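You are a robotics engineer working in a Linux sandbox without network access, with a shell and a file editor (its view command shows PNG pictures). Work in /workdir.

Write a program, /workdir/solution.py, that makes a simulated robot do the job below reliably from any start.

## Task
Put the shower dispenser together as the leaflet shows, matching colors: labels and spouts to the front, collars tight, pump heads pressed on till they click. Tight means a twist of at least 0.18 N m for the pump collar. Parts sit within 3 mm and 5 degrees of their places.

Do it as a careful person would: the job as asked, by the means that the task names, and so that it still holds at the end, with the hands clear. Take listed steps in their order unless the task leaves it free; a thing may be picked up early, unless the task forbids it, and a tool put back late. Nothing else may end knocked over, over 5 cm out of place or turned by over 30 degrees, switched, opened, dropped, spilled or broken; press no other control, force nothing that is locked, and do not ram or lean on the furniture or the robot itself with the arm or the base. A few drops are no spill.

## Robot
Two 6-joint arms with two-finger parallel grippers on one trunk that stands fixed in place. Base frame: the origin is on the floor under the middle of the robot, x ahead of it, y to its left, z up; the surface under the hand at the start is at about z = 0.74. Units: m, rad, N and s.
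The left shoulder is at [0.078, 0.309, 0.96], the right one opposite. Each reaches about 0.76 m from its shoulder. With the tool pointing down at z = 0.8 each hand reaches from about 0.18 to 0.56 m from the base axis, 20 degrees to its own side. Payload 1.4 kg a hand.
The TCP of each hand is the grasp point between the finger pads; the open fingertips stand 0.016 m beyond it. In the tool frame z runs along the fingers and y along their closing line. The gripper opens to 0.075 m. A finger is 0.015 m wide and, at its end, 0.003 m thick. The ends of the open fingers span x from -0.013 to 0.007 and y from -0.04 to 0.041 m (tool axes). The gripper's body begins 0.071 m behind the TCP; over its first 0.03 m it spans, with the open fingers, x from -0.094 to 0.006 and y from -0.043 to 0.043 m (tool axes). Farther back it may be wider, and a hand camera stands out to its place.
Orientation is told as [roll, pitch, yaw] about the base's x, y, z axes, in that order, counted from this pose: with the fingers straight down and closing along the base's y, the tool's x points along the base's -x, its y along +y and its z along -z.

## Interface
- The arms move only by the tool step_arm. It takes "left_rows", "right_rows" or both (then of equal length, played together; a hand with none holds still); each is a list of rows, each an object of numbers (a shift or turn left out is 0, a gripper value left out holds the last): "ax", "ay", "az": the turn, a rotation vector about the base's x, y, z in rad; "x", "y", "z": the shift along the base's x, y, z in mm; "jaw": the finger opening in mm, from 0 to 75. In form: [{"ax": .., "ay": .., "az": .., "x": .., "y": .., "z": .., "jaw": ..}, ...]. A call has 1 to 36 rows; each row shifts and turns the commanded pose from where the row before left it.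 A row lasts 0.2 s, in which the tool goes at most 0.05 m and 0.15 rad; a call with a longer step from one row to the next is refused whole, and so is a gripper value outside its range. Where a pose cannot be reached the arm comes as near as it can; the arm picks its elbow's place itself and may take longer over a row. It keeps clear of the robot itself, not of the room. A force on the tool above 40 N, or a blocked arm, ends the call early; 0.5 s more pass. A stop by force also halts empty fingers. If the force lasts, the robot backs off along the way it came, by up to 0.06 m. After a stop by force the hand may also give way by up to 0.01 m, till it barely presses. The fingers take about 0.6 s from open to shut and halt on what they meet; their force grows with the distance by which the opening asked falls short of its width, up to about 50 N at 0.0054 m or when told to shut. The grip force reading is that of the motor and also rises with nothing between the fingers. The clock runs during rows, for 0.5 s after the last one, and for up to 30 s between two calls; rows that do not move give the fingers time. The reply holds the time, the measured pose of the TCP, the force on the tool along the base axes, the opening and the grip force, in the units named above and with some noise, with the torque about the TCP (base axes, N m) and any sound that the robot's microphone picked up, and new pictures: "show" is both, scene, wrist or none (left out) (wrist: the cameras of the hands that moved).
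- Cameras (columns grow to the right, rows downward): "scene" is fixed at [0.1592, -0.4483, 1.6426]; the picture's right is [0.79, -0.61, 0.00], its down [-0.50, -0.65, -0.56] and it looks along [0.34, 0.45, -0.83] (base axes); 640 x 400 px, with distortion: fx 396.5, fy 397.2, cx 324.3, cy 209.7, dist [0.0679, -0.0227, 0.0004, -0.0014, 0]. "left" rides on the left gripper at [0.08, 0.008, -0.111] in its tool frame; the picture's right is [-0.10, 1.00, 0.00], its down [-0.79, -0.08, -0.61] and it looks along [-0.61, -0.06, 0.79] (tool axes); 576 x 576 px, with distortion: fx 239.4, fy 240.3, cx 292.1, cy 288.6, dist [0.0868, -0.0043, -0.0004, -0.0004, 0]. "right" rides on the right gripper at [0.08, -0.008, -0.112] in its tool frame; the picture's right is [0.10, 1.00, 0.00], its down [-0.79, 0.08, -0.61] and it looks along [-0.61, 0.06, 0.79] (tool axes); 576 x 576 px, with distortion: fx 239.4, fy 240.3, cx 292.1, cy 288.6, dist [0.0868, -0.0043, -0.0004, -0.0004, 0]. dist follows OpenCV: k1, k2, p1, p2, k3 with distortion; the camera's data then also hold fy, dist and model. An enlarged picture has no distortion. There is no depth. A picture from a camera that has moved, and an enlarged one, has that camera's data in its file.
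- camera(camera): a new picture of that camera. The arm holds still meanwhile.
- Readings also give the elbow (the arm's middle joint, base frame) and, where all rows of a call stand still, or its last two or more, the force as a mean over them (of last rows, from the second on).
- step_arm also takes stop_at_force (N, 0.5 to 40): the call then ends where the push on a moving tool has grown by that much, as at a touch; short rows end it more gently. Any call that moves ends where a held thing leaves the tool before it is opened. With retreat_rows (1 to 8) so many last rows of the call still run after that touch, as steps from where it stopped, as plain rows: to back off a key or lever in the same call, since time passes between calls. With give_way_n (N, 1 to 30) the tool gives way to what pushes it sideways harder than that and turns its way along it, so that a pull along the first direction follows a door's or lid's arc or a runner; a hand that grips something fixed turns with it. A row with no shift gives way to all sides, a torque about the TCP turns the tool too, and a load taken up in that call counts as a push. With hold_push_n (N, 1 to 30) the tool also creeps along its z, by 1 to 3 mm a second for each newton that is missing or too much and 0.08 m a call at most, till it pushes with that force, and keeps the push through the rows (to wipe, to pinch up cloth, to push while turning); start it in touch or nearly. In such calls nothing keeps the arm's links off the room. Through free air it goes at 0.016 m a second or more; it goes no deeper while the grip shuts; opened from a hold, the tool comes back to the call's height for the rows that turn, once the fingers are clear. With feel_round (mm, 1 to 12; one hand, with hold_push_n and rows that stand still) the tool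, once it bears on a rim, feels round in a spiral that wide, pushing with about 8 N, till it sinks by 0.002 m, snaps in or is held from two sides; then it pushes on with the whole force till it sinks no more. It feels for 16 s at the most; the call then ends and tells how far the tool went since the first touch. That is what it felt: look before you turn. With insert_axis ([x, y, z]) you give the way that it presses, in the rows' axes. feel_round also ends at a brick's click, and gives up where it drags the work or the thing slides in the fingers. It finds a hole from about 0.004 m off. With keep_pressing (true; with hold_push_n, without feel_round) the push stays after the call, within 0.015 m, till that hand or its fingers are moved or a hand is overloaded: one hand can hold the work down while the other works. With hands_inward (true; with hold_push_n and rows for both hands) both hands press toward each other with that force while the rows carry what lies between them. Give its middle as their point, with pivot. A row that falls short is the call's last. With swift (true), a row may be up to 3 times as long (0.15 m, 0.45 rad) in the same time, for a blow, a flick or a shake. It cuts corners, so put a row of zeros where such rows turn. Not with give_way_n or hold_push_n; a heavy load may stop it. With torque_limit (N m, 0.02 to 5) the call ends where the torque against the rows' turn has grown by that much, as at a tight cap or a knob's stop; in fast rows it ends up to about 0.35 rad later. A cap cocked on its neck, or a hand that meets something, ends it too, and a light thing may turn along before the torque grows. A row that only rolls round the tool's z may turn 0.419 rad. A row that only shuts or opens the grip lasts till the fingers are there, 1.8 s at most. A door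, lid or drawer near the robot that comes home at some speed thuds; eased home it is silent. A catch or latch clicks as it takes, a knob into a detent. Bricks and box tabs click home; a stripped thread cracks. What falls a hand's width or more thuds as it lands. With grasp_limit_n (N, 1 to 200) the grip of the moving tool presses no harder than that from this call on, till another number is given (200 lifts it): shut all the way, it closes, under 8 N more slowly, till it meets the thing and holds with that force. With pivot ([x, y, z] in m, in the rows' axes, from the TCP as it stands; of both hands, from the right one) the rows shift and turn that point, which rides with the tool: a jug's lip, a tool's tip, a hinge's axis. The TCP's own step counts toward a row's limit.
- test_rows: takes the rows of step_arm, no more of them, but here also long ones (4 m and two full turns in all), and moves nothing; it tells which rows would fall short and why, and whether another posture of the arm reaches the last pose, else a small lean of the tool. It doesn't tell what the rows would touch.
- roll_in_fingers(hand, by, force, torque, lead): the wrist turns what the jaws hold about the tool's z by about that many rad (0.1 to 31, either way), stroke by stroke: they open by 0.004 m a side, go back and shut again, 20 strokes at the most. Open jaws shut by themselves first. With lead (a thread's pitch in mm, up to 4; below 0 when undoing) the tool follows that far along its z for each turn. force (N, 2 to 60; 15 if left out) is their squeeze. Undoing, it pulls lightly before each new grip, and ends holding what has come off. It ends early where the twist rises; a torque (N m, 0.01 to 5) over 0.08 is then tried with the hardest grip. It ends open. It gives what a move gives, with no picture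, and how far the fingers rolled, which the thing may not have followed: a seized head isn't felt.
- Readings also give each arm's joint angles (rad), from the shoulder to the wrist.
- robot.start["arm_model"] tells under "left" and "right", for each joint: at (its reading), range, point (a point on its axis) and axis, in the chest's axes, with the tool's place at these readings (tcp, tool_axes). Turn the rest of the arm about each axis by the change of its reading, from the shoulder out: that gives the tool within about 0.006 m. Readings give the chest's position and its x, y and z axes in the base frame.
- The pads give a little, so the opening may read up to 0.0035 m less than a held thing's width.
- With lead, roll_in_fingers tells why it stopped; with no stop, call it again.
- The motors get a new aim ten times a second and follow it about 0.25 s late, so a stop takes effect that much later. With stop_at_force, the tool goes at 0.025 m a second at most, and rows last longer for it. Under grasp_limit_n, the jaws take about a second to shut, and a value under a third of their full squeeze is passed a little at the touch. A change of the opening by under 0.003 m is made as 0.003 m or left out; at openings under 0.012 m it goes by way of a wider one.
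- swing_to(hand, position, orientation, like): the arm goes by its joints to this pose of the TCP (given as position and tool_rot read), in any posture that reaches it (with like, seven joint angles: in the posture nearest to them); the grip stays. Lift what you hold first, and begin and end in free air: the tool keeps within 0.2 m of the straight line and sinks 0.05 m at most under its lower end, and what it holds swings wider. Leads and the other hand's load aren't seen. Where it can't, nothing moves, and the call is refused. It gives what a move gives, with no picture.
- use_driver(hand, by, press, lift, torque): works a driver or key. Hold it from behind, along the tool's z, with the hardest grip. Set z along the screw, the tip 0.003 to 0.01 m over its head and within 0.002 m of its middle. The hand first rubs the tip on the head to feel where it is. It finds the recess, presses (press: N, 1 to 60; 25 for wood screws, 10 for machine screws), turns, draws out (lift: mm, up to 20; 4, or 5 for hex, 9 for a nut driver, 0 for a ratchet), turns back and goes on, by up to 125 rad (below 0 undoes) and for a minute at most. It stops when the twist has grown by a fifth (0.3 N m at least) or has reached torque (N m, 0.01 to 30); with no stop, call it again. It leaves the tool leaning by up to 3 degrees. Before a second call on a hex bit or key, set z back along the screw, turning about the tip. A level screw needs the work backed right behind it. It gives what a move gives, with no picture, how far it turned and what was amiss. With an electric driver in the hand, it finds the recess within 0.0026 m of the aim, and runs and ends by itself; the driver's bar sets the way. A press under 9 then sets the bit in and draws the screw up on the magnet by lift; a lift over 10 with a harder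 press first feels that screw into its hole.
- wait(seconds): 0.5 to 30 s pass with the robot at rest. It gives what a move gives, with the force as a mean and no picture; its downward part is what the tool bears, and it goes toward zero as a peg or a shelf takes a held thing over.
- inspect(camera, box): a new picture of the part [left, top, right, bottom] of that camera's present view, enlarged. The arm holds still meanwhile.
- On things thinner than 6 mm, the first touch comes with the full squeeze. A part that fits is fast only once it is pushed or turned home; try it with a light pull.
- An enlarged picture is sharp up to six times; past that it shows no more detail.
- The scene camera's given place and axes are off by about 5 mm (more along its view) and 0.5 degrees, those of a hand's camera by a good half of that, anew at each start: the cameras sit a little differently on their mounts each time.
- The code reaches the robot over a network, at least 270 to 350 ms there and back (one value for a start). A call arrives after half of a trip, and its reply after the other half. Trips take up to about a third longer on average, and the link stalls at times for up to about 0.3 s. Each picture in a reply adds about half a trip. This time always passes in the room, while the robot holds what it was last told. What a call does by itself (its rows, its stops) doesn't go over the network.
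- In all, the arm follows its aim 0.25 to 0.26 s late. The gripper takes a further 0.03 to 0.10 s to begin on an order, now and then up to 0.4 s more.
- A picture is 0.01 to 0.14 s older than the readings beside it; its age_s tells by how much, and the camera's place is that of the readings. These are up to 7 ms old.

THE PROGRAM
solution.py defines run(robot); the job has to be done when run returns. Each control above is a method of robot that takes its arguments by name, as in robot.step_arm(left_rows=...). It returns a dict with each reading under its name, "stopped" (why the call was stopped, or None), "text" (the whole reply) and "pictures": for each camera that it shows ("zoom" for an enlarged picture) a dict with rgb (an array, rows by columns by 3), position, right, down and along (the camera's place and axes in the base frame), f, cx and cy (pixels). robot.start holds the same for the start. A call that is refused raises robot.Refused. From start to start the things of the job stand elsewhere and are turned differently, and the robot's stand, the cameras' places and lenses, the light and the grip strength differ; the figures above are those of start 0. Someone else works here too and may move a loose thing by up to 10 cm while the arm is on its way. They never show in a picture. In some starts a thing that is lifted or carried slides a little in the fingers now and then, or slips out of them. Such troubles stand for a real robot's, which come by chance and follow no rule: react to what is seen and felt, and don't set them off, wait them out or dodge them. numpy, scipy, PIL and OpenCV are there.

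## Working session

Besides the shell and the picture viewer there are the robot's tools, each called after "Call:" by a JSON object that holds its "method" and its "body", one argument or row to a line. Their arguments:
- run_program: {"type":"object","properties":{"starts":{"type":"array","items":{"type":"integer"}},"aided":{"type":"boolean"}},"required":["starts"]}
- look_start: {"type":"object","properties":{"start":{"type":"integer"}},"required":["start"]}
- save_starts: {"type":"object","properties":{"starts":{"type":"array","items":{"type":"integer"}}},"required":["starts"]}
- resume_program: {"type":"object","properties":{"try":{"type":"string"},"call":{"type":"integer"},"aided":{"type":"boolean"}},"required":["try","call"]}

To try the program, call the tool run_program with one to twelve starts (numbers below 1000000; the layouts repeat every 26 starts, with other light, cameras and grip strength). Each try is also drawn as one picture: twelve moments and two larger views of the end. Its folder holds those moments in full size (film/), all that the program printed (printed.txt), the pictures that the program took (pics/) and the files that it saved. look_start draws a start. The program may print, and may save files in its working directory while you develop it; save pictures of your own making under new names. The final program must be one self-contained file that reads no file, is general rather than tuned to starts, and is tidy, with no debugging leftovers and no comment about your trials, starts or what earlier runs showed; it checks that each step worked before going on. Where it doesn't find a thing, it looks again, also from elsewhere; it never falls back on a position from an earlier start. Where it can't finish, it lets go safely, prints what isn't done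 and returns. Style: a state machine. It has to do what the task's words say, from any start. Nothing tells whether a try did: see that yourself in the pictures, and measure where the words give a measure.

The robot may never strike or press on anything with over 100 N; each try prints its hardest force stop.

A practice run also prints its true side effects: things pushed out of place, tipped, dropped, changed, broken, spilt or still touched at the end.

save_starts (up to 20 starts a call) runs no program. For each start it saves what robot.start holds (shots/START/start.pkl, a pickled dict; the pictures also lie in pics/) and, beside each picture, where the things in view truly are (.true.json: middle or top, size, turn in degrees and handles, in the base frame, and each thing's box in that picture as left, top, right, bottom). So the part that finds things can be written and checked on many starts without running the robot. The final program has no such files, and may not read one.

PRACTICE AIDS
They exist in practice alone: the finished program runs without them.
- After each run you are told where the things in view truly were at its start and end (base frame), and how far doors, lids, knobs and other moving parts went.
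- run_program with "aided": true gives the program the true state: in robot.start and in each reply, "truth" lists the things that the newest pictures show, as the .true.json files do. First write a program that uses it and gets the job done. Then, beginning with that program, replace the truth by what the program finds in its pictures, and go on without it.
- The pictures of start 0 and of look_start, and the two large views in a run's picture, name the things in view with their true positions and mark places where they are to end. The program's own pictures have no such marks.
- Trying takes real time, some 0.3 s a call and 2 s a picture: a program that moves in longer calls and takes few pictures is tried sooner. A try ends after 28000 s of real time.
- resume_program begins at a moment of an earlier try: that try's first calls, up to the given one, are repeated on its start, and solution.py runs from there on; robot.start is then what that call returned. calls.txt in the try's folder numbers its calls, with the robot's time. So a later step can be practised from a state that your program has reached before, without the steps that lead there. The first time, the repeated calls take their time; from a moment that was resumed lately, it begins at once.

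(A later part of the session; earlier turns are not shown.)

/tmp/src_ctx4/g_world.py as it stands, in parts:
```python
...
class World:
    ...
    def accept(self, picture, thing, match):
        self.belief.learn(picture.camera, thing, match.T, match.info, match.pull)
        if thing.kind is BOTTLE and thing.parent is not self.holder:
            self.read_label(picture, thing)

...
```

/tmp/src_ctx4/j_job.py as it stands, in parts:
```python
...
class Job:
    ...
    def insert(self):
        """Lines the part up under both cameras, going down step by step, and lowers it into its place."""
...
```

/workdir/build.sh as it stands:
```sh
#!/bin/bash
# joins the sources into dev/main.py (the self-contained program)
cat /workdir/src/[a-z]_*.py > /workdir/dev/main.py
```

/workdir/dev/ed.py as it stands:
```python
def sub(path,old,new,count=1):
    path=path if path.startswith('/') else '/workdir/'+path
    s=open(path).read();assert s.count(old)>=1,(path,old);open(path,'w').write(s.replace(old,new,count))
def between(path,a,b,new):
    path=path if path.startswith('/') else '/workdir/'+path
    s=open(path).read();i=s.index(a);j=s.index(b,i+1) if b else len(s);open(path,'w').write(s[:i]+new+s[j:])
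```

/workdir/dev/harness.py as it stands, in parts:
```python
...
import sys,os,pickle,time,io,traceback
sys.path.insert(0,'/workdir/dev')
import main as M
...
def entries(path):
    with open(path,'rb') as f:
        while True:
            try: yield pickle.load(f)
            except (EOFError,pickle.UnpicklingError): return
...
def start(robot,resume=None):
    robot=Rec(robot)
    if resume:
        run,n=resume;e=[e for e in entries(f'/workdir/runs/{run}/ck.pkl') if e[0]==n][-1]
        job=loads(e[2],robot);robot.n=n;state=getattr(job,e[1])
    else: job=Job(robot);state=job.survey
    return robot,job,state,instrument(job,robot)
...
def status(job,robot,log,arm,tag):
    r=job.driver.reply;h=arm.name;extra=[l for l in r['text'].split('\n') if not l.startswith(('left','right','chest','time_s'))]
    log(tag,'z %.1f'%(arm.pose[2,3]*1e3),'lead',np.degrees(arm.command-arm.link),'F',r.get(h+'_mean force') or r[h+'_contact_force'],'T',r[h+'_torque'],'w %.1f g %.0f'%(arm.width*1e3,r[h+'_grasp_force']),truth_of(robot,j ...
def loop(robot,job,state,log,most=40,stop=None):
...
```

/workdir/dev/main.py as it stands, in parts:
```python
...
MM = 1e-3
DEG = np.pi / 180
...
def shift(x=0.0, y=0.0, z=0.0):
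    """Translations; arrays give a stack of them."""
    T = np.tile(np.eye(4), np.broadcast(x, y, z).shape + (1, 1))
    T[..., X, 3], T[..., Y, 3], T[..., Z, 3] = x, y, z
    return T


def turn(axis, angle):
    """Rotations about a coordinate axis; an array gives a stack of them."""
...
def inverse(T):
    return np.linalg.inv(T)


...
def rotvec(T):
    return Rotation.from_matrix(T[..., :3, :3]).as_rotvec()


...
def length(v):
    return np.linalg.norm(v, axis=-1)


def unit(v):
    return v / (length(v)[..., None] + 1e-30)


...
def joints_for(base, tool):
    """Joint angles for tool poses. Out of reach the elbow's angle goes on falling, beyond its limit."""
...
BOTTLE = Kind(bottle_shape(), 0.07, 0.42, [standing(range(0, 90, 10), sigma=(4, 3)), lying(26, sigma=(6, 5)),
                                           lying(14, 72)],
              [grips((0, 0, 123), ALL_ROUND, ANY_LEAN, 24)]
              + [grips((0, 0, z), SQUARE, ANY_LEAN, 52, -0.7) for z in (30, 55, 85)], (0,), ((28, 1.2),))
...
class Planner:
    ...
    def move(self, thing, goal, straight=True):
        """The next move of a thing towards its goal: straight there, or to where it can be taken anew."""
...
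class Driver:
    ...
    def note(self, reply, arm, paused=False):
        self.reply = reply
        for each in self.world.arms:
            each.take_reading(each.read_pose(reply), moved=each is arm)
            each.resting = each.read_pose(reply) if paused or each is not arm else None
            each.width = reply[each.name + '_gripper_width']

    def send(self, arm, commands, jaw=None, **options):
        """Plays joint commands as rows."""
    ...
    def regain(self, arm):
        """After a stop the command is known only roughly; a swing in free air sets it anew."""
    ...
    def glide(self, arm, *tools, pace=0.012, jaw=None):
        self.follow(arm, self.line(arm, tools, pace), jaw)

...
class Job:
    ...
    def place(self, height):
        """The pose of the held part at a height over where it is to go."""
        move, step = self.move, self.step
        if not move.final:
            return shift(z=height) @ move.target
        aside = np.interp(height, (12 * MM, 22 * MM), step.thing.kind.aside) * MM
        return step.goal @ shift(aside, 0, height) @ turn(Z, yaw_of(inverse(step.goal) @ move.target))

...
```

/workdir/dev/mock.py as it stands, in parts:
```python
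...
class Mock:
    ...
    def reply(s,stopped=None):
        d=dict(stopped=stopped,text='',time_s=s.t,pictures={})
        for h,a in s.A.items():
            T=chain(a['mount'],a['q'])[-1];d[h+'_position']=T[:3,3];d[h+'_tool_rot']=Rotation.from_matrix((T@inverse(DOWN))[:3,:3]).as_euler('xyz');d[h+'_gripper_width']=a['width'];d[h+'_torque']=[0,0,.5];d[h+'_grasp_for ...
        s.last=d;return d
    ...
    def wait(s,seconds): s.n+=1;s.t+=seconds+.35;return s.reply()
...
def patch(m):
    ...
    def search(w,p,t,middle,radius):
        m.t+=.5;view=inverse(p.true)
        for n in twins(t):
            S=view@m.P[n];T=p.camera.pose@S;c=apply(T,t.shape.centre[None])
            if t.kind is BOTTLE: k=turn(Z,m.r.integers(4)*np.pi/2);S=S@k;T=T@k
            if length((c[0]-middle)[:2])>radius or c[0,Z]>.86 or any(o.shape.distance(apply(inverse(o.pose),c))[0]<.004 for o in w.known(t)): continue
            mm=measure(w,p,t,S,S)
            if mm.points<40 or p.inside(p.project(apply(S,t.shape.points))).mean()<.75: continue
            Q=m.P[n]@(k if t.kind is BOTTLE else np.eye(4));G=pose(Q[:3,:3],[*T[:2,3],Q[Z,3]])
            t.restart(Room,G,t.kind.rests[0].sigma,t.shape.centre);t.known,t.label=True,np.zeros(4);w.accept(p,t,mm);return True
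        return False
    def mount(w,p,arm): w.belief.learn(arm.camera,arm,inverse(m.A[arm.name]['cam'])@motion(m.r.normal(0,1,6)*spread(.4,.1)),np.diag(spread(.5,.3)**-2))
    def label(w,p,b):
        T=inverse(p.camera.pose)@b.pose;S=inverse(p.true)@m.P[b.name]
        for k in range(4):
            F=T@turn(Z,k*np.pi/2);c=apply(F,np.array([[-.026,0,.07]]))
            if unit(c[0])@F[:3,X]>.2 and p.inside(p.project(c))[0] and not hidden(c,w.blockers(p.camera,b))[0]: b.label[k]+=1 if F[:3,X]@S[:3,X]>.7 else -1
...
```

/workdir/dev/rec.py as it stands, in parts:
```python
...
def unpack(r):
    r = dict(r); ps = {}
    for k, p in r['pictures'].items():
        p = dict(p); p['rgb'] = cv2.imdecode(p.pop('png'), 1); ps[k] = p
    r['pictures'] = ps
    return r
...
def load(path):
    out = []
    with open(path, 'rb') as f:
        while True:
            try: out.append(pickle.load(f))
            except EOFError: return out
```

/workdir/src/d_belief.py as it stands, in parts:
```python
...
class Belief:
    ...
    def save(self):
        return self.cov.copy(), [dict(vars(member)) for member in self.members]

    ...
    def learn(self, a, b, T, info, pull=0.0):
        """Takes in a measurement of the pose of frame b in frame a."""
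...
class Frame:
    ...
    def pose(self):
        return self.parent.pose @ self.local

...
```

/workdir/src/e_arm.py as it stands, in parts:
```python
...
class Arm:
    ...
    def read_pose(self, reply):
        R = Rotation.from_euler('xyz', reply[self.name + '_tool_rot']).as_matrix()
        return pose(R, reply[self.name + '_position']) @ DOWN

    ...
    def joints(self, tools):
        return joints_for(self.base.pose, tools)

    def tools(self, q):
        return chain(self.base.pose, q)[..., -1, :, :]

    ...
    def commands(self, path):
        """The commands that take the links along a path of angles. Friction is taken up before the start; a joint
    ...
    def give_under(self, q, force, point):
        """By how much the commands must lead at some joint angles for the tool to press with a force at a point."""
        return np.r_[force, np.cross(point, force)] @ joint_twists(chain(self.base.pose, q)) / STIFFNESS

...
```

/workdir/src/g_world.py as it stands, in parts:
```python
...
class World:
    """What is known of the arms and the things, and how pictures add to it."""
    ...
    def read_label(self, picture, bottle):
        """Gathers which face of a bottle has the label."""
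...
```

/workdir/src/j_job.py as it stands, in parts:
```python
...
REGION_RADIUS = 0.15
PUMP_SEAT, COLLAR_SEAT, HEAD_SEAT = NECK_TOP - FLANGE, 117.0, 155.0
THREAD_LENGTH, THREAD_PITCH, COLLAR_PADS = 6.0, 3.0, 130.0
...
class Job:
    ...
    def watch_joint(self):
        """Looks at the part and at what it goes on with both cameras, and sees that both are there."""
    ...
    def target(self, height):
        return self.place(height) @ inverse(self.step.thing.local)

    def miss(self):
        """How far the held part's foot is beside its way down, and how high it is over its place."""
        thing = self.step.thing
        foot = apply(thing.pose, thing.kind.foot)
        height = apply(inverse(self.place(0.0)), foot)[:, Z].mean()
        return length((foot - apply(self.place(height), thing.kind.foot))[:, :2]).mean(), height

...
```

```bash
cd /workdir && awk '$1<=223' runs/015_start30/log.txt | grep -v " see " | cut -c1-330; python3 ov.py 015_start30 178 179 $(grep "== enter" runs/015_start30/log.txt | head -1 | awk '{print $1-1,$1}') $(grep "== press" runs/015_start30/log.txt | head -1 | awk '{print $1+1,$1+2}') s=.7
```

```text
166 270 == choose collar 2 right lean 53 head 70  cpu 1
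166 270 == approach purple head left lean 48 head 37  cpu 1
170 270 == grasp purple head left lean 36 head 82  cpu 1
172 270    doubt
173 286   nudge [ 0.    0.63  0.   -0.47  0.    0.  ] err [-0.02 -0.33  0.62 -0.49  0.04 -0.  ] lead [-0.16  1.16 -0.57 -0.14  0.2   0.11]
173 286   settle 1 calls [-1.18  0.62  0.01]
176 286    doubt
176 286 == carry purple head left lean 36 head 82  cpu 2
177 295 == align purple head left lean 35 head -32  cpu 2
177 295   miss 2.3 h 24.9 [-2.31  0.09]
179 295    doubt
179 295   miss 2.4 h 23.7 [-2.31 -0.5 ]
180 299   nudge [ 0.    1.04  0.   -0.55  0.   -0.75] err [-0.11 -0.51  0.16  0.04 -0.05  0.09] lead [ 0.31  1.43 -0.45 -0.54 -0.26 -0.68]
182 299    doubt
182 299   miss 0.8 h 18.0 [-0.62 -0.47]
183 302   nudge [ 0.   0.   0.   0.   0.  -0.1] err [-0.   -0.2   0.41 -0.06  0.   -0.21] lead [ 0.16  0.71 -0.64 -0.2  -0.13 -0.48]
183 302   miss 1.6 h 17.4 [-1.54  0.2 ]
184 304   nudge [ 0.    0.38  0.   -0.41  0.    0.24] err [-0.   -0.16  0.65 -0.43  0.15  0.04] lead [ 0.08  1.06 -0.94 -0.08 -0.21  0.57]
186 304    doubt
186 304   miss 1.3 h 12.8 [-1.15 -0.55]
187 307   nudge [ 0.    0.    0.    0.    0.   -0.36] err [-0.   -0.24  0.91 -0.23 -0.5  -0.06] lead [ 0.04  0.75 -1.21  0.19  0.4  -0.53]
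187 307   miss 3.8 h 9.9 [-3.76 -0.81]
188 309   nudge [ 0.    0.   -0.83  0.    0.82  0.78] err [-0.    0.05 -0.24  0.37  0.15  0.37] lead [ 0.02  0.33 -0.97 -0.27  0.64  0.32]
188 309   miss 0.9 h 15.3 [-0.83  0.21]
189 311   nudge [ 0.   0.   0.   0.   0.  -0.1] err [-0.    0.15 -0.13  0.13  0.    0.08] lead [ 0.01  0.01 -0.16 -0.26  0.32 -0.63]
191 311    doubt
191 311   miss 1.3 h 14.2 [-0.03  1.25]
192 314   nudge [ 0.    0.    0.    0.   -0.42  0.  ] err [-0.    0.03  0.41  0.03  0.26  0.01] lead [ 0.   -0.03 -0.5  -0.16 -0.93 -0.33]
192 314   miss 2.3 h 11.3 [-1.83  1.39]
193 316   nudge [ 0.    0.    0.   -0.55  0.    0.46] err [-0.   -0.22  0.66 -0.2   0.01  0.1 ] lead [ 0.    0.2  -0.91 -0.34 -0.39  0.54]
193 316   miss 1.5 h 10.6 [-1.35  0.67]
194 317   nudge [ 0.    0.   -0.42  0.    0.    0.  ] err [-0.    0.15 -0.3   0.45 -0.01 -0.  ] lead [ 0.   -0.05 -0.61 -0.62 -0.19  0.27]
194 317   miss 0.8 h 12.8 [-0.71  0.37]
194 317 == enter purple head left lean 35 head -31  cpu 5
195 319   nudge [ 0.    1.05  0.   -0.36  0.    0.  ] err [-0.   -0.53  0.29 -0.33  0.   -0.  ] lead [ 0.    1.45 -0.58 -0.29 -0.09  0.14]
195 319   miss 0.8 h 7.3 [ 0.71 -0.12]
196 321   nudge [0.   0.72 0.   0.   0.   0.  ] err [-0.   -0.69  0.28 -0.53  0.3  -0.  ] lead [ 0.    2.13 -0.57  0.39 -0.35  0.07]
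196 321   miss 2.2 h 6.3 [2.18 0.37]
198 321    doubt
198 321   miss 0.7 h 6.8 [ 0.4  -0.09]
198 321 == lower purple head left lean 35 head -30  cpu 6
198 321 == press purple head left lean 35 head -30  cpu 6
200 321    doubt
200 321   miss 0.7 h 6.8 [ 0.35 -0.07]
200 321 P0 z 939.0 lead [ 0.    2.13 -0.57  0.39 -0.35  0.07] F [-1.34, 1.17, 2.07] T [0.0, 0.0, -0.01] w 23.4 g 40 ([0.552, 0.08, 0.93], -89.0, 1) None [] {}
201 325   miss 1.0 h 6.4 [-0.97  0.16]
201 325 P 2 z 938.7 lead [ 0.56  1.9  -0.37  1.76 -0.95 -0.7 ] F [3.1, -1.3, 3.8] T [0.03, 0.0, 0.05] w 23.4 g 40 ([0.551, 0.081, 0.93], -92.0, 1) None [] {}
202 326   miss 0.6 h 4.7 [-0.39  0.46]
202 326 P 4 z 936.9 lead [ 0.58  2.66 -0.16  1.91 -0.77 -0.44] F [-1.9, 0.5, 4.0] T [-0.01, -0.03, 0.02] w 23.4 g 40 ([0.552, 0.081, 0.929], -92.0, 1) None [] {}
203 327   miss 0.9 h 5.0 [-0.19 -0.91]
203 327 P 6 z 937.2 lead [ 0.34  3.42  0.7   3.67 -0.33 -0.34] F [4.1, -1.6, 7.1] T [0.02, 0.03, 0.04] w 23.4 g 40 ([0.551, 0.081, 0.929], -92.0, 1) None [] {}
204 328   miss 0.4 h 2.0 [-0.26  0.27]
204 328 P 8 z 934.3 lead [ 0.38  3.84  1.24  4.9   0.03 -0.33] F [3.1, -2.2, 8.8] T [0.0, 0.04, 0.06] w 23.4 g 40 ([0.551, 0.081, 0.926], -92.0, 1) None [] {}
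204 328 == press purple head left lean 35 head -32  cpu 6
205 332   miss 1.2 h -0.2 [ 0.81 -0.82]
205 332 H 12 z 932.1 lead [ 0.44  4.32 -0.35  6.63  0.03 -0.37] F [1.57, -0.47, 12.18] T [0.01, -0.02, 0.01] w 23.4 g 40 ([0.553, 0.081, 0.925], -92.0, 0) None [] {}
207 337   miss 7.6 h -3.1 [7.56 0.12]
207 337 H 18 z 928.9 lead [ 0.24  5.16 -3.68 11.18  0.03 -0.33] F [-0.61, 0.65, 15.86] T [0.0, 0.08, 0.01] w 23.4 g 40 ([0.559, 0.08, 0.92], -92.0, 2) None ['heard: snap'] {'heard': 'snap'}
209 341   miss 53.1 h -10.5 [53.  -3.3]
209 341 H 25 z 920.4 lead [-0.66  3.67 -8.21 27.25 -0.89 -0.33] F [-1.43, 1.96, 18.25] T [-0.07, 0.08, 0.1] w 23.4 g 40 ([0.604, 0.076, 0.915], -91.0, 2) None [] {}
211 344 wait z 918.3 lead [-0.72  3.18 -8.27 28.55 -0.71 -0.63] F [-0.19, 1.67, 17.07] T [-0.19, -0.2, 0.07] w 23.4 g 41 ([0.607, 0.075, 0.914], -93.0, 4) None [] {}
212 345 swing z 922.1 lead [ 0.   -0.06  0.47  0.41  0.58 -0.94] F [-3.5, 1.3, 2.2] T [0.0, 0.27, -0.03] w 23.4 g 41 ([0.606, 0.074, 0.915], -93.0, 4) None [] {}
212 345   miss 59.3 h -8.7 [58.71 -8.47]
213 346 glide z 929.3 lead [ 0.    0.42  0.85 -0.76 -0.2  -0.63] F [-3.7, 3.0, 4.1] T [0.01, 0.27, -0.02] w 23.4 g 41 ([0.606, 0.075, 0.922], -93.0, 4) None [] {}
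213 346   miss 59.5 h -1.4 [59.  -7.3]
213 346 == release purple head left lean 50 head -29  cpu 7
215 349 == verify purple head left lean 48 head -29  cpu 7
217 349    doubt
219 349    doubt
220 349    doubt
222 349    doubt
223 349    doubt
223 349 TROUBLE the purple head is not in its place
223 349 == recover purple head left lean 44 head -60  cpu 9
223 349 == choose purple head left lean 44 head -60  cpu 9
```

View /workdir/v/a.png

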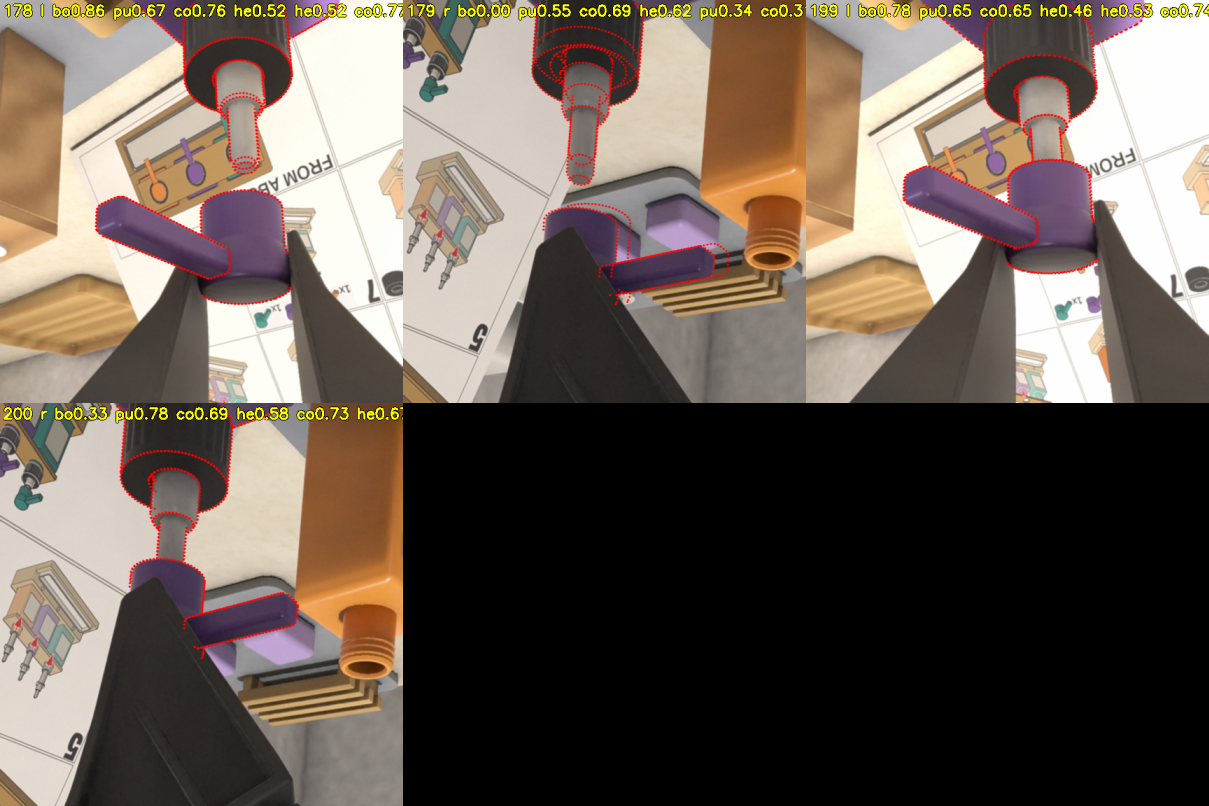

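```bash
cd /workdir && cat > /tmp/a.py <<'E'
import sys,glob;sys.path.insert(0,'/workdir')
from dev.dbg import *
from harness import entries,loads
W=World(pickle.load(open('shots/0/start.pkl','rb')))
for run in sorted(glob.glob('runs/*/rec.pkl')):
    if run[5:8] in('009','011','014','015'): continue
    cmd={};hist=[]
    for n,name,kw,r,tag in entries(run):
        if not cmd: cmd={a.name:a.read_pose(r) for a in W.arms}
        if name!='step_arm': continue
        for a in W.arms:
            rows=kw.get(a.name+'_rows')
            if not rows: continue
            for row in rows:
                v=np.array([row.get(k,0) for k in 'xyz'])*MM;w=np.array([row.get(k,0) for k in('ax','ay','az')]);T=cmd[a.name];cmd[a.name]=pose(Rotation.from_rotvec(w).as_matrix()@T[:3,:3],T[:3,3]+v)
            R=a.read_pose(r);d=(cmd[a.name]-R)[:3,3]*1e3
            s=f"{run[5:-8]} {n} rows {len(rows)} t {r['time_s']:.1f} off {d} {length(d):.0f} rot {np.degrees(length(rotvec(cmd[a.name]@inverse(R)))):.1f} lead {np.degrees(joints_for(a.mount,cmd[a.name])-joints_for(a.mount,R))} F {r[a.name+'_contact_force']} T {r[a.name+'_torque']} {[k for k in kw if 'rows' not in k]} {r['stopped']}"
            hist.append(s)
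            if r['stopped'] and 'block' in r['stopped']: print('\n'.join(hist[-4:]));print(r['text'][:400]);print()
E
python3 /tmp/a.py | cut -c1-300
```

```text
013_start30 187 rows 1 t 291.8 off [-48.25  20.96 -63.7 ] 83 rot 15.6 lead [ 0.69  3.58  2.48  8.52 -3.43 -3.79] F [-1.2, -2.9, 10.7] T [0.11, -0.08, 0.88] [] None
013_start30 188 rows 1 t 292.9 off [-49.28  21.7  -64.32] 84 rot 15.7 lead [ 0.69  3.52  2.62  8.67 -3.28 -4.2 ] F [1.5, -3.8, 10.6] T [0.05, -0.06, 0.85] [] None
013_start30 189 rows 1 t 294.2 off [-48.47  21.5  -63.51] 83 rot 15.3 lead [ 0.67  3.56  2.46  8.66 -2.85 -3.68] F [-2.0, -2.4, 9.2] T [0.15, -0.15, 0.84] [] None
013_start30 190 rows 1 t 295.7 off [-57.07  24.86 -76.24] 98 rot 18.4 lead [ 0.67  4.83  2.03 11.   -2.97 -4.48] F [0.2, 0.6, -1.0] T [-0.09, -0.12, 0.03] [] stopped in row 1 (left hand): the arm was blocked; the commanded pose is now the measured one
time_s: 295.7
left_position: [0.5726, 0.0864, 0.8847]
left_tool_rot: [0.063, -0.815, -0.478]
left_contact_force: [0.2, 0.6, -1.0]
left_torque: [-0.09, -0.12, 0.03]
left_gripper_width: 0.031
left_grasp_force: 50.6
left_joint angles: [0.401, 0.63, 0.0, 1.557, 0.138, 1.578, -0.052]
left_elbow: [0.221, 0.2309, 1.173]
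right_position: [0.4881, -0.1158, 1.0369]
right_tool_rot: [0.003, -0.935, 1.228]
righ
```

```bash
cd /workdir && cat > /tmp/a.py <<'E'
import sys,glob;sys.path.insert(0,'/workdir')
from dev.dbg import *
from harness import entries,loads
ims=[]
for n,name,kw,r,tag in entries('runs/015_start30/rec.pkl'):
    if 200<=n<=217:
        print(n,name,' | '.join('%s %s y%.0f t%.0f'%(t['name'].split()[-2][:4],t['centre'],t['yaw'],t['tilt']) for t in r.get('truth',[]) if any(k in t['name'] for k in('condit','holder','purple')) or('collar' in t['name'] and t['centre'][2]>.8)))
        if r['pictures'] and n>200: ims.append(list(rec.unpack(r)['pictures'].values())[0]['rgb'])
save(ims[:6],scale=.7)
E
python3 /tmp/a.py | cut -c1-300
```

```text
200 inspect cond [0.568, 0.08, 0.821] y-90 t0 | pump [0.568, 0.079, 0.881] y-81 t0 | pump [0.552, 0.08, 0.93] y-89 t1 | disp [0.543, 0.08, 0.766] y-90 t0
201 step_arm cond [0.568, 0.08, 0.82] y-90 t0 | pump [0.568, 0.08, 0.881] y-81 t0 | pump [0.551, 0.081, 0.93] y-92 t1 | disp [0.543, 0.08, 0.766] y-90 t0
202 step_arm cond [0.568, 0.08, 0.82] y-90 t0 | pump [0.568, 0.08, 0.881] y-81 t0 | pump [0.552, 0.081, 0.929] y-92 t1 | disp [0.543, 0.08, 0.766] y-90 t0
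203 step_arm cond [0.568, 0.08, 0.82] y-90 t0 | pump [0.568, 0.08, 0.881] y-81 t0 | pump [0.551, 0.081, 0.929] y-92 t1 | disp [0.543, 0.08, 0.766] y-90 t0
204 step_arm cond [0.568, 0.08, 0.82] y-90 t0 | pump [0.568, 0.08, 0.881] y-81 t0 | pump [0.551, 0.081, 0.926] y-92 t1 | disp [0.543, 0.08, 0.766] y-90 t0
205 step_arm cond [0.569, 0.079, 0.82] y-90 t0 | pump [0.569, 0.079, 0.881] y-81 t0 | pump [0.553, 0.081, 0.925] y-92 t0 | disp [0.543, 0.08, 0.766] y-90 t0
206 inspect cond [0.569, 0.079, 0.82] y-90 t0 | pump [0.569, 0.079, 0.881] y-81 t0 | pump [0.553, 0.081, 0.925] y-92 t0 | disp [0.543, 0.08, 0.766] y-90 t0
207 step_arm cond [0.571, 0.079, 0.821] y-90 t3 | pump [0.574, 0.079, 0.882] y-81 t3 | pump [0.559, 0.08, 0.92] y-92 t2 | disp [0.543, 0.08, 0.766] y-90 t0
208 inspect cond [0.571, 0.079, 0.822] y-90 t3 | pump [0.575, 0.079, 0.882] y-81 t3 | pump [0.56, 0.08, 0.92] y-92 t2 | disp [0.543, 0.08, 0.766] y-90 t0
209 step_arm cond [0.589, 0.078, 0.821] y-89 t20 | pump [0.61, 0.076, 0.878] y-81 t20 | pump [0.604, 0.076, 0.915] y-91 t2 | disp [0.545, 0.079, 0.774] y-89 t15
210 inspect cond [0.588, 0.078, 0.821] y-89 t21 | pump [0.61, 0.076, 0.878] y-81 t21 | pump [0.605, 0.076, 0.915] y-91 t2 | disp [0.544, 0.078, 0.775] y-89 t16
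211 wait cond [0.583, 0.077, 0.822] y-89 t26 | pump [0.609, 0.075, 0.877] y-81 t26 | pump [0.607, 0.075, 0.914] y-93 t4 | disp [0.535, 0.077, 0.78] y-88 t21
212 swing_to cond [0.58, 0.076, 0.824] y-88 t27 | pump [0.608, 0.074, 0.878] y-80 t27 | pump [0.606, 0.074, 0.915] y-93 t4 | disp [0.531, 0.077, 0.782] y-87 t23
213 step_arm cond [0.581, 0.078, 0.83] y-88 t27 | pump [0.608, 0.075, 0.885] y-80 t27 | pump [0.606, 0.075, 0.922] y-93 t4 | disp [0.532, 0.078, 0.788] y-86 t22
214 step_arm cond [0.556, 0.081, 0.824] y-86 t7 | pump [0.564, 0.081, 0.885] y-77 t7 | pump [0.552, 0.083, 0.926] y-92 t7 | disp [0.523, 0.078, 0.773] y-86 t7
215 step_arm cond [0.554, 0.08, 0.824] y-86 t7 | pump [0.561, 0.081, 0.885] y-77 t7 | pump [0.55, 0.083, 0.926] y-92 t7 | disp [0.521, 0.078, 0.774] y-86 t7
216 inspect cond [0.553, 0.08, 0.824] y-86 t7 | pump [0.561, 0.08, 0.885] y-77 t7 | pump [0.55, 0.082, 0.926] y-92 t7 | disp [0.52, 0.078, 0.774] y-86 t7
217 inspect cond [0.553, 0.08, 0.824] y-86 t7 | pump [0.56, 0.08, 0.885] y-77 t7 | pump [0.549, 0.082, 0.926] y-92 t7 | disp [0.52, 0.078, 0.774] y-86 t7
```

View /workdir/v/a.png

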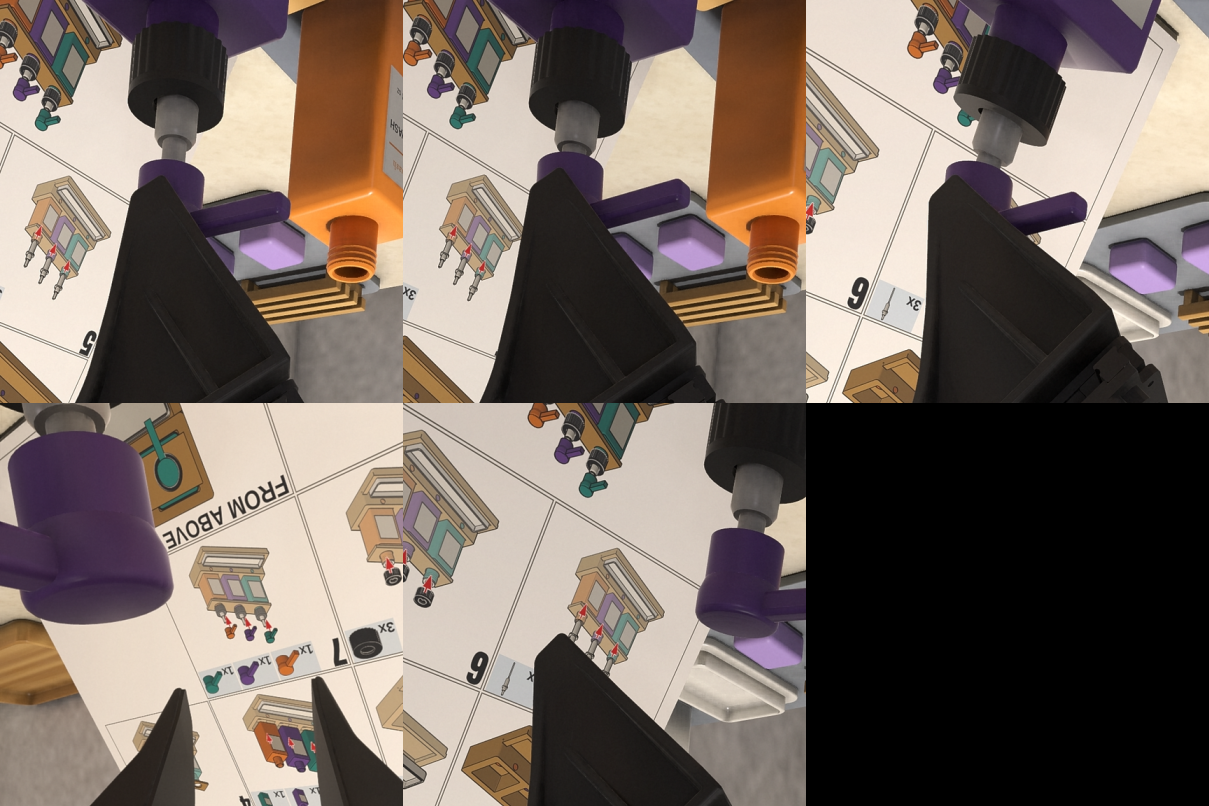

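```bash
cd /workdir && cat > /tmp/e.py <<'E'
import sys;sys.path.insert(0,'/workdir/dev')
from ed import *
sub('src/j_job.py','117.0, 155.0','117.0, 152.0')
sub('dev/mock.py','w.accept(p,t,mm)','w.belief.learn(p.camera,t,mm.T,mm.info,mm.pull);w.read_label(p,t)')
sub('dev/mock.py',"    def label(w,p,b):\n","    def label(w,p,b):\n        if b.kind is not BOTTLE: return\n")
E
python3 /tmp/e.py; ./build.sh; cat > solution.py <<'E'
import sys,os;sys.path.insert(0,'/workdir/dev')
from harness import *
def run(robot):
    robot,job,state,log=start(robot,('015_start30',204))
    d,arm,th=job.driver,job.move.arm,job.step.thing;job.step.place=shift(z=(HEAD_SEAT-PUMP_SEAT)*MM)
    q=arm.joints(job.target(0.0));point=th.centre
    for f in (10,12,13.5,15,16.5,18,20,22):
        give=arm.give_under(q,np.array([0,0,-f]),point);T=arm.tools(np.array([q,q+give]));axis=unit(T[1,:3,3]-T[0,:3,3])
        try: d.send(arm,arm.commands(np.array([arm.q,q]))[-1:]+give,hold_push_n=f,insert_axis=axis.tolist())
        except Trouble as t: log(t)
        job.miss();status(job,robot,log,arm,f'H {f} {axis}')
        if d.reply.get('heard') or d.reply['stopped']: break
    r=robot.wait(seconds=.5);d.note(r,arm);status(job,robot,log,arm,'wait')
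    arm.adrift=True;d.planner.room=lambda *a:[1]
    d.regain(arm);status(job,robot,log,arm,'swing');job.miss()
    del d.planner.room
    job.watch_joint();job.miss()
    loop(robot,job,job.release,log,0,lambda j,s:s.__name__=='choose')
E
```

```text
(no output)
```

Call:
{"method": "resume_program", "body": {
  "try": "015_start30",
  "call": 204,
  "aided": true
}}

```text
start 30: the program ran to its end; ended at 340 s after 11 calls; force stops 0; side effects: none; picture: runs/016_start30/film.png
truly, at the start (base frame, m): square shampoo bottle middle [0.495, 0.406, 0.812], turned -115.0 degrees; dip tube pump middle [0.608, -0.13, 0.831], turned -90.0 degrees; square conditioner bottle middle [0.622, 0.363, 0.812], turned -117.0 degrees; dip tube pump middle [0.608, -0.18, 0.831], turned -90.0 degrees; square body wash bottle middle [0.596, 0.253, 0.812], turned -86.0 degrees; dip tube pump middle [0.608, -0.23, 0.831], turned -90.0 degrees; bamboo neck yoke middle [0.403, -0.175, 0.763], turned -90.0 degrees; long drip trough middle [0.42, 0.106, 0.755], turned 106.0 degrees; pump collar middle [0.503, -0.11, 0.757], turned -90.0 degrees; teal pump head middle [0.382, 0.396, 0.759], turned -75.0 degrees; pump collar middle [0.503, -0.175, 0.757], turned -90.0 degrees; purple pump head middle [0.389, 0.256, 0.759], turned 24.0 degrees; pump collar middle [0.503, -0.24, 0.757], turned -90.0 degrees; orange pump head middle [0.381, 0.325, 0.759], turned -90.0 degrees; dispenser board middle [0.498, 0.08, 0.803], turned -90.0 degrees; bamboo dispenser holder middle [0.543, 0.08, 0.766], turned -90.0 degrees
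truly, at the end (base frame, m): square shampoo bottle middle [0.495, 0.406, 0.812], turned -115.0 degrees; dip tube pump middle [0.608, -0.13, 0.831], turned -90.0 degrees; square conditioner bottle middle [0.568, 0.08, 0.82], turned -90.0 degrees; dip tube pump middle [0.568, 0.081, 0.849], turned -49.0 degrees; square body wash bottle middle [0.596, 0.253, 0.812], turned -86.0 degrees; dip tube pump middle [0.608, -0.23, 0.831], turned -90.0 degrees; bamboo neck yoke middle [0.403, -0.175, 0.763], turned -90.0 degrees; long drip trough middle [0.42, 0.106, 0.755], turned 106.0 degrees; pump collar middle [0.503, -0.11, 0.757], turned -90.0 degrees; teal pump head middle [0.382, 0.396, 0.759], turned -75.0 degrees; pump collar middle [0.568, 0.08, 0.881], turned -81.0 degrees; purple pump head middle [0.552, 0.081, 0.92], turned -92.0 degrees; pump collar middle [0.503, -0.24, 0.757], turned -90.0 degrees; orange pump head middle [0.381, 0.325, 0.759], turned -90.0 degrees; bamboo dispenser holder middle [0.543, 0.08, 0.766], turned -90.0 degrees; dispenser board middle [0.498, 0.08, 0.803], turned -90.0 degrees
```

```bash
cd /workdir; cat runs/016_start30/log.txt | grep -v " see " | cut -c1-330
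```

```text
205 329   miss 1.6 h 3.7 [-0.52 -1.51]
205 329 H 10 [-0.46  0.23 -0.86] z 933.0 lead [0.36 3.89 2.19 4.73 0.83 0.46] F [2.6, -0.6, 11.9] T [-0.05, -0.04, -0.06] w 23.4 g 40 ([0.551, 0.081, 0.925], -91.0, 0) None [] {}
206 330   miss 1.0 h 2.0 [-0.96 -0.37]
206 330 H 12 [-0.47  0.24 -0.85] z 931.2 lead [0.49 6.26 1.44 7.35 1.2  0.18] F [1.3, -1.0, 13.5] T [-0.03, -0.04, -0.05] w 23.4 g 40 ([0.551, 0.081, 0.924], -91.0, 0) None [] {}
207 332   miss 1.7 h -2.8 [-1.7  -0.21]
207 332 H 13.5 [-0.48  0.24 -0.84] z 926.4 lead [ 0.43  6.8   0.81  8.9   0.82 -0.49] F [-0.1, -0.4, 15.3] T [-0.02, -0.05, 0.02] w 23.4 g 40 ([0.552, 0.081, 0.92], -92.0, 0) None ['heard: snap'] {'heard': 'snap'}
208 333 wait z 926.4 lead [ 0.42  6.85  0.72  8.94  0.83 -0.48] F [0.06, -0.27, 15.18] T [-0.01, -0.06, 0.04] w 23.4 g 40 ([0.552, 0.081, 0.92], -92.0, 0) None [] {}
209 334 swing z 928.9 lead [-0.28 -0.12  0.51  0.27  0.    0.  ] F [-5.7, 3.0, 0.2] T [0.0, -0.06, 0.05] w 23.4 g 40 ([0.553, 0.081, 0.92], -92.0, 0) None [] {}
209 334   miss 2.6 h -0.3 [2.12 1.55]
211 334    doubt
211 334   miss 0.3 h 0.0 [ 0.33 -0.  ]
211 334 == release purple head left lean 36 head -32  cpu 1
213 338 == verify purple head left lean 35 head -32  cpu 1
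215 338    doubt
215 338 DONE purple head [ 0.2  0.1 -0. ] [-0.1 -0.7 -0.4] ([0.552, 0.081, 0.92], -92.0, 1)
215 338 == choose purple head left lean 35 head -32  cpu 2
```

```bash
cd /workdir; cat > solution.py <<'E'
import sys,os;sys.path.insert(0,'/workdir/dev')
from harness import *
def run(robot):
    robot,job,state,log=start(robot,('016_start30',211))
    d,arm,th=job.driver,job.move.arm,job.step.thing
    def tr(): log([(t['name'],t['centre'],t['yaw'],t['tilt']) for t in robot.last['truth'] if t['centre'][2]>.84 or 'holder' in t['name']])
    job.watch_joint()
    for a in (6,12,20,10,0):
        d.glide(arm,job.place(0)@turn(Z,a*DEG)@inverse(th.local));job.miss();status(job,robot,log,arm,f'turn {a}');tr()
    for h in (.005,.012):
        d.glide(arm,job.target(h));job.miss();status(job,robot,log,arm,f'pull {h}');tr()
    d.glide(arm,job.target(0));tr()
E
```

```text
(no output)
```

Call:
{"method": "resume_program", "body": {
  "try": "016_start30",
  "call": 211,
  "aided": true
}}

```text
start 30: the program ran to its end; ended at 349 s after 10 calls; force stops 0; side effects: sd head purple is still touched; picture: runs/017_start30/film.png
truly, at the start (base frame, m): square shampoo bottle middle [0.495, 0.406, 0.812], turned -115.0 degrees; dip tube pump middle [0.608, -0.13, 0.831], turned -90.0 degrees; square conditioner bottle middle [0.622, 0.363, 0.812], turned -117.0 degrees; dip tube pump middle [0.608, -0.18, 0.831], turned -90.0 degrees; square body wash bottle middle [0.596, 0.253, 0.812], turned -86.0 degrees; dip tube pump middle [0.608, -0.23, 0.831], turned -90.0 degrees; bamboo neck yoke middle [0.403, -0.175, 0.763], turned -90.0 degrees; long drip trough middle [0.42, 0.106, 0.755], turned 106.0 degrees; pump collar middle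 [0.503, -0.11, 0.757], turned -90.0 degrees; teal pump head middle [0.382, 0.396, 0.759], turned -75.0 degrees; pump collar middle [0.503, -0.175, 0.757], turned -90.0 degrees; purple pump head middle [0.389, 0.256, 0.759], turned 24.0 degrees; pump collar middle [0.503, -0.24, 0.757], turned -90.0 degrees; orange pump head middle [0.381, 0.325, 0.759], turned -90.0 degrees; dispenser board middle [0.498, 0.08, 0.803], turned -90.0 degrees; bamboo dispenser holder middle [0.543, 0.08, 0.766], turned -90.0 degrees
truly, at the end (base frame, m): square shampoo bottle middle [0.495, 0.406, 0.812], turned -115.0 degrees; dip tube pump middle [0.608, -0.13, 0.831], turned -90.0 degrees; square conditioner bottle middle [0.569, 0.081, 0.821], turned -91.0 degrees; dip tube pump middle [0.569, 0.082, 0.849], turned -50.0 degrees; square body wash bottle middle [0.596, 0.253, 0.812], turned -86.0 degrees; dip tube pump middle [0.608, -0.23, 0.831], turned -90.0 degrees; bamboo neck yoke middle [0.403, -0.175, 0.763], turned -90.0 degrees; long drip trough middle [0.42, 0.106, 0.755], turned 106.0 degrees; pump collar middle [0.503, -0.11, 0.757], turned -90.0 degrees; teal pump head middle [0.382, 0.396, 0.759], turned -75.0 degrees; pump collar middle [0.569, 0.081, 0.882], turned -82.0 degrees; purple pump head middle [0.553, 0.082, 0.921], turned -91.0 degrees; pump collar middle [0.503, -0.24, 0.757], turned -90.0 degrees; orange pump head middle [0.381, 0.325, 0.759], turned -90.0 degrees; bamboo dispenser holder middle [0.543, 0.08, 0.766], turned -90.0 degrees; dispenser board middle [0.498, 0.08, 0.803], turned -90.0 degrees
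```

```bash
cd /workdir; cat runs/017_start30/log.txt | grep -v " see " | cut -c1-330
```

```text
213 0    doubt
214 338   miss 2.1 h -0.4 [-1.44 -0.37]
214 338 turn 6 z 928.7 lead [-0.41  0.88 -0.51  0.54  1.12  0.7 ] F [-8.8, 4.1, -1.5] T [-0.04, 0.01, -0.14] w 23.4 g 40 ([0.552, 0.08, 0.921], -85.0, 1) None [] {}
214 338 [('dip tube pump', [0.568, 0.081, 0.849], -48.0, 0), ('pump collar', [0.568, 0.08, 0.881], -80.0, 0), ('purple pump head', [0.552, 0.08, 0.921], -85.0, 1), ('bamboo dispenser holder', [0.543, 0.08, 0.766], -90.0, 0)]
215 340   miss 3.7 h 0.2 [-0.81 -0.62]
215 340 turn 12 z 929.3 lead [-0.28  0.59 -0.5  -0.39  0.66  0.63] F [1.4, -0.6, 1.3] T [0.01, 0.05, -0.12] w 23.4 g 40 ([0.553, 0.078, 0.921], -79.0, 1) None [] {}
215 340 [('dip tube pump', [0.569, 0.081, 0.849], -48.0, 0), ('pump collar', [0.569, 0.08, 0.882], -80.0, 0), ('purple pump head', [0.553, 0.078, 0.921], -79.0, 1), ('bamboo dispenser holder', [0.543, 0.08, 0.766], -90.0, 0)]
216 342   miss 6.1 h -0.1 [-1.41 -0.46]
216 342 turn 20 z 929.0 lead [-0.4   0.88 -0.46  0.5   1.15  0.79] F [-5.1, 2.4, -1.5] T [-0.04, -0.02, -0.06] w 23.4 g 40 ([0.553, 0.076, 0.921], -71.0, 1) None [] {}
216 342 [('dip tube pump', [0.568, 0.081, 0.849], -48.0, 0), ('pump collar', [0.569, 0.08, 0.882], -80.0, 0), ('purple pump head', [0.553, 0.076, 0.921], -71.0, 1), ('bamboo dispenser holder', [0.543, 0.08, 0.766], -90.0, 0)]
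217 343   miss 3.4 h 0.4 [ 1.69 -0.51]
217 343 turn 10 z 929.5 lead [ 0.41  0.29  0.39 -0.21 -0.88 -0.92] F [1.2, -0.2, 2.8] T [0.0, 0.03, 0.08] w 23.4 g 40 ([0.556, 0.078, 0.921], -81.0, 1) None [] {}
217 343 [('dip tube pump', [0.57, 0.081, 0.85], -50.0, 2), ('pump collar', [0.571, 0.08, 0.882], -82.0, 2), ('purple pump head', [0.556, 0.078, 0.921], -81.0, 1), ('bamboo dispenser holder', [0.543, 0.08, 0.766], -90.0, 0)]
218 345   miss 1.1 h -0.3 [-1.06  0.18]
218 345 turn 0 z 928.8 lead [ 0.41  0.64 -0.04  0.22 -0.74 -0.79] F [-6.3, 2.2, -1.3] T [-0.03, -0.06, 0.06] w 23.4 g 40 ([0.553, 0.082, 0.921], -91.0, 1) None [] {}
218 345 [('dip tube pump', [0.569, 0.081, 0.849], -51.0, 0), ('pump collar', [0.569, 0.08, 0.882], -83.0, 0), ('purple pump head', [0.553, 0.082, 0.921], -91.0, 1), ('bamboo dispenser holder', [0.543, 0.08, 0.766], -90.0, 0)]
219 346   miss 3.3 h 2.4 [-3.25 -0.34]
219 346 pull 0.005 z 931.5 lead [ 0.37 -0.67 -0.62  0.2  -0.37 -0.67] F [3.8, -3.0, 0.1] T [-0.01, 0.02, 0.01] w 23.4 g 40 ([0.551, 0.083, 0.923], -91.0, 2) None [] {}
219 346 [('dip tube pump', [0.568, 0.082, 0.851], -51.0, 0), ('pump collar', [0.568, 0.081, 0.883], -83.0, 0), ('purple pump head', [0.551, 0.083, 0.923], -91.0, 2), ('bamboo dispenser holder', [0.543, 0.08, 0.766], -90.0, 0)]
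220 347   miss 3.2 h 5.9 [-2.84  1.57]
220 347 pull 0.012 z 935.0 lead [ 0.35  0.48 -0.88  0.47 -0.23  0.57] F [-1.3, -0.1, -0.2] T [0.02, -0.08, -0.04] w 23.4 g 40 ([0.551, 0.083, 0.927], -91.0, 2) None [] {}
220 347 [('dip tube pump', [0.568, 0.082, 0.855], -50.0, 1), ('pump collar', [0.567, 0.082, 0.887], -82.0, 1), ('purple pump head', [0.551, 0.083, 0.927], -91.0, 2), ('bamboo dispenser holder', [0.543, 0.08, 0.766], -90.0, 0)]
221 349 [('dip tube pump', [0.569, 0.082, 0.849], -50.0, 1), ('pump collar', [0.569, 0.081, 0.882], -82.0, 1), ('purple pump head', [0.553, 0.082, 0.921], -91.0, 2), ('bamboo dispenser holder', [0.543, 0.08, 0.766], -90.0, 0)]
```

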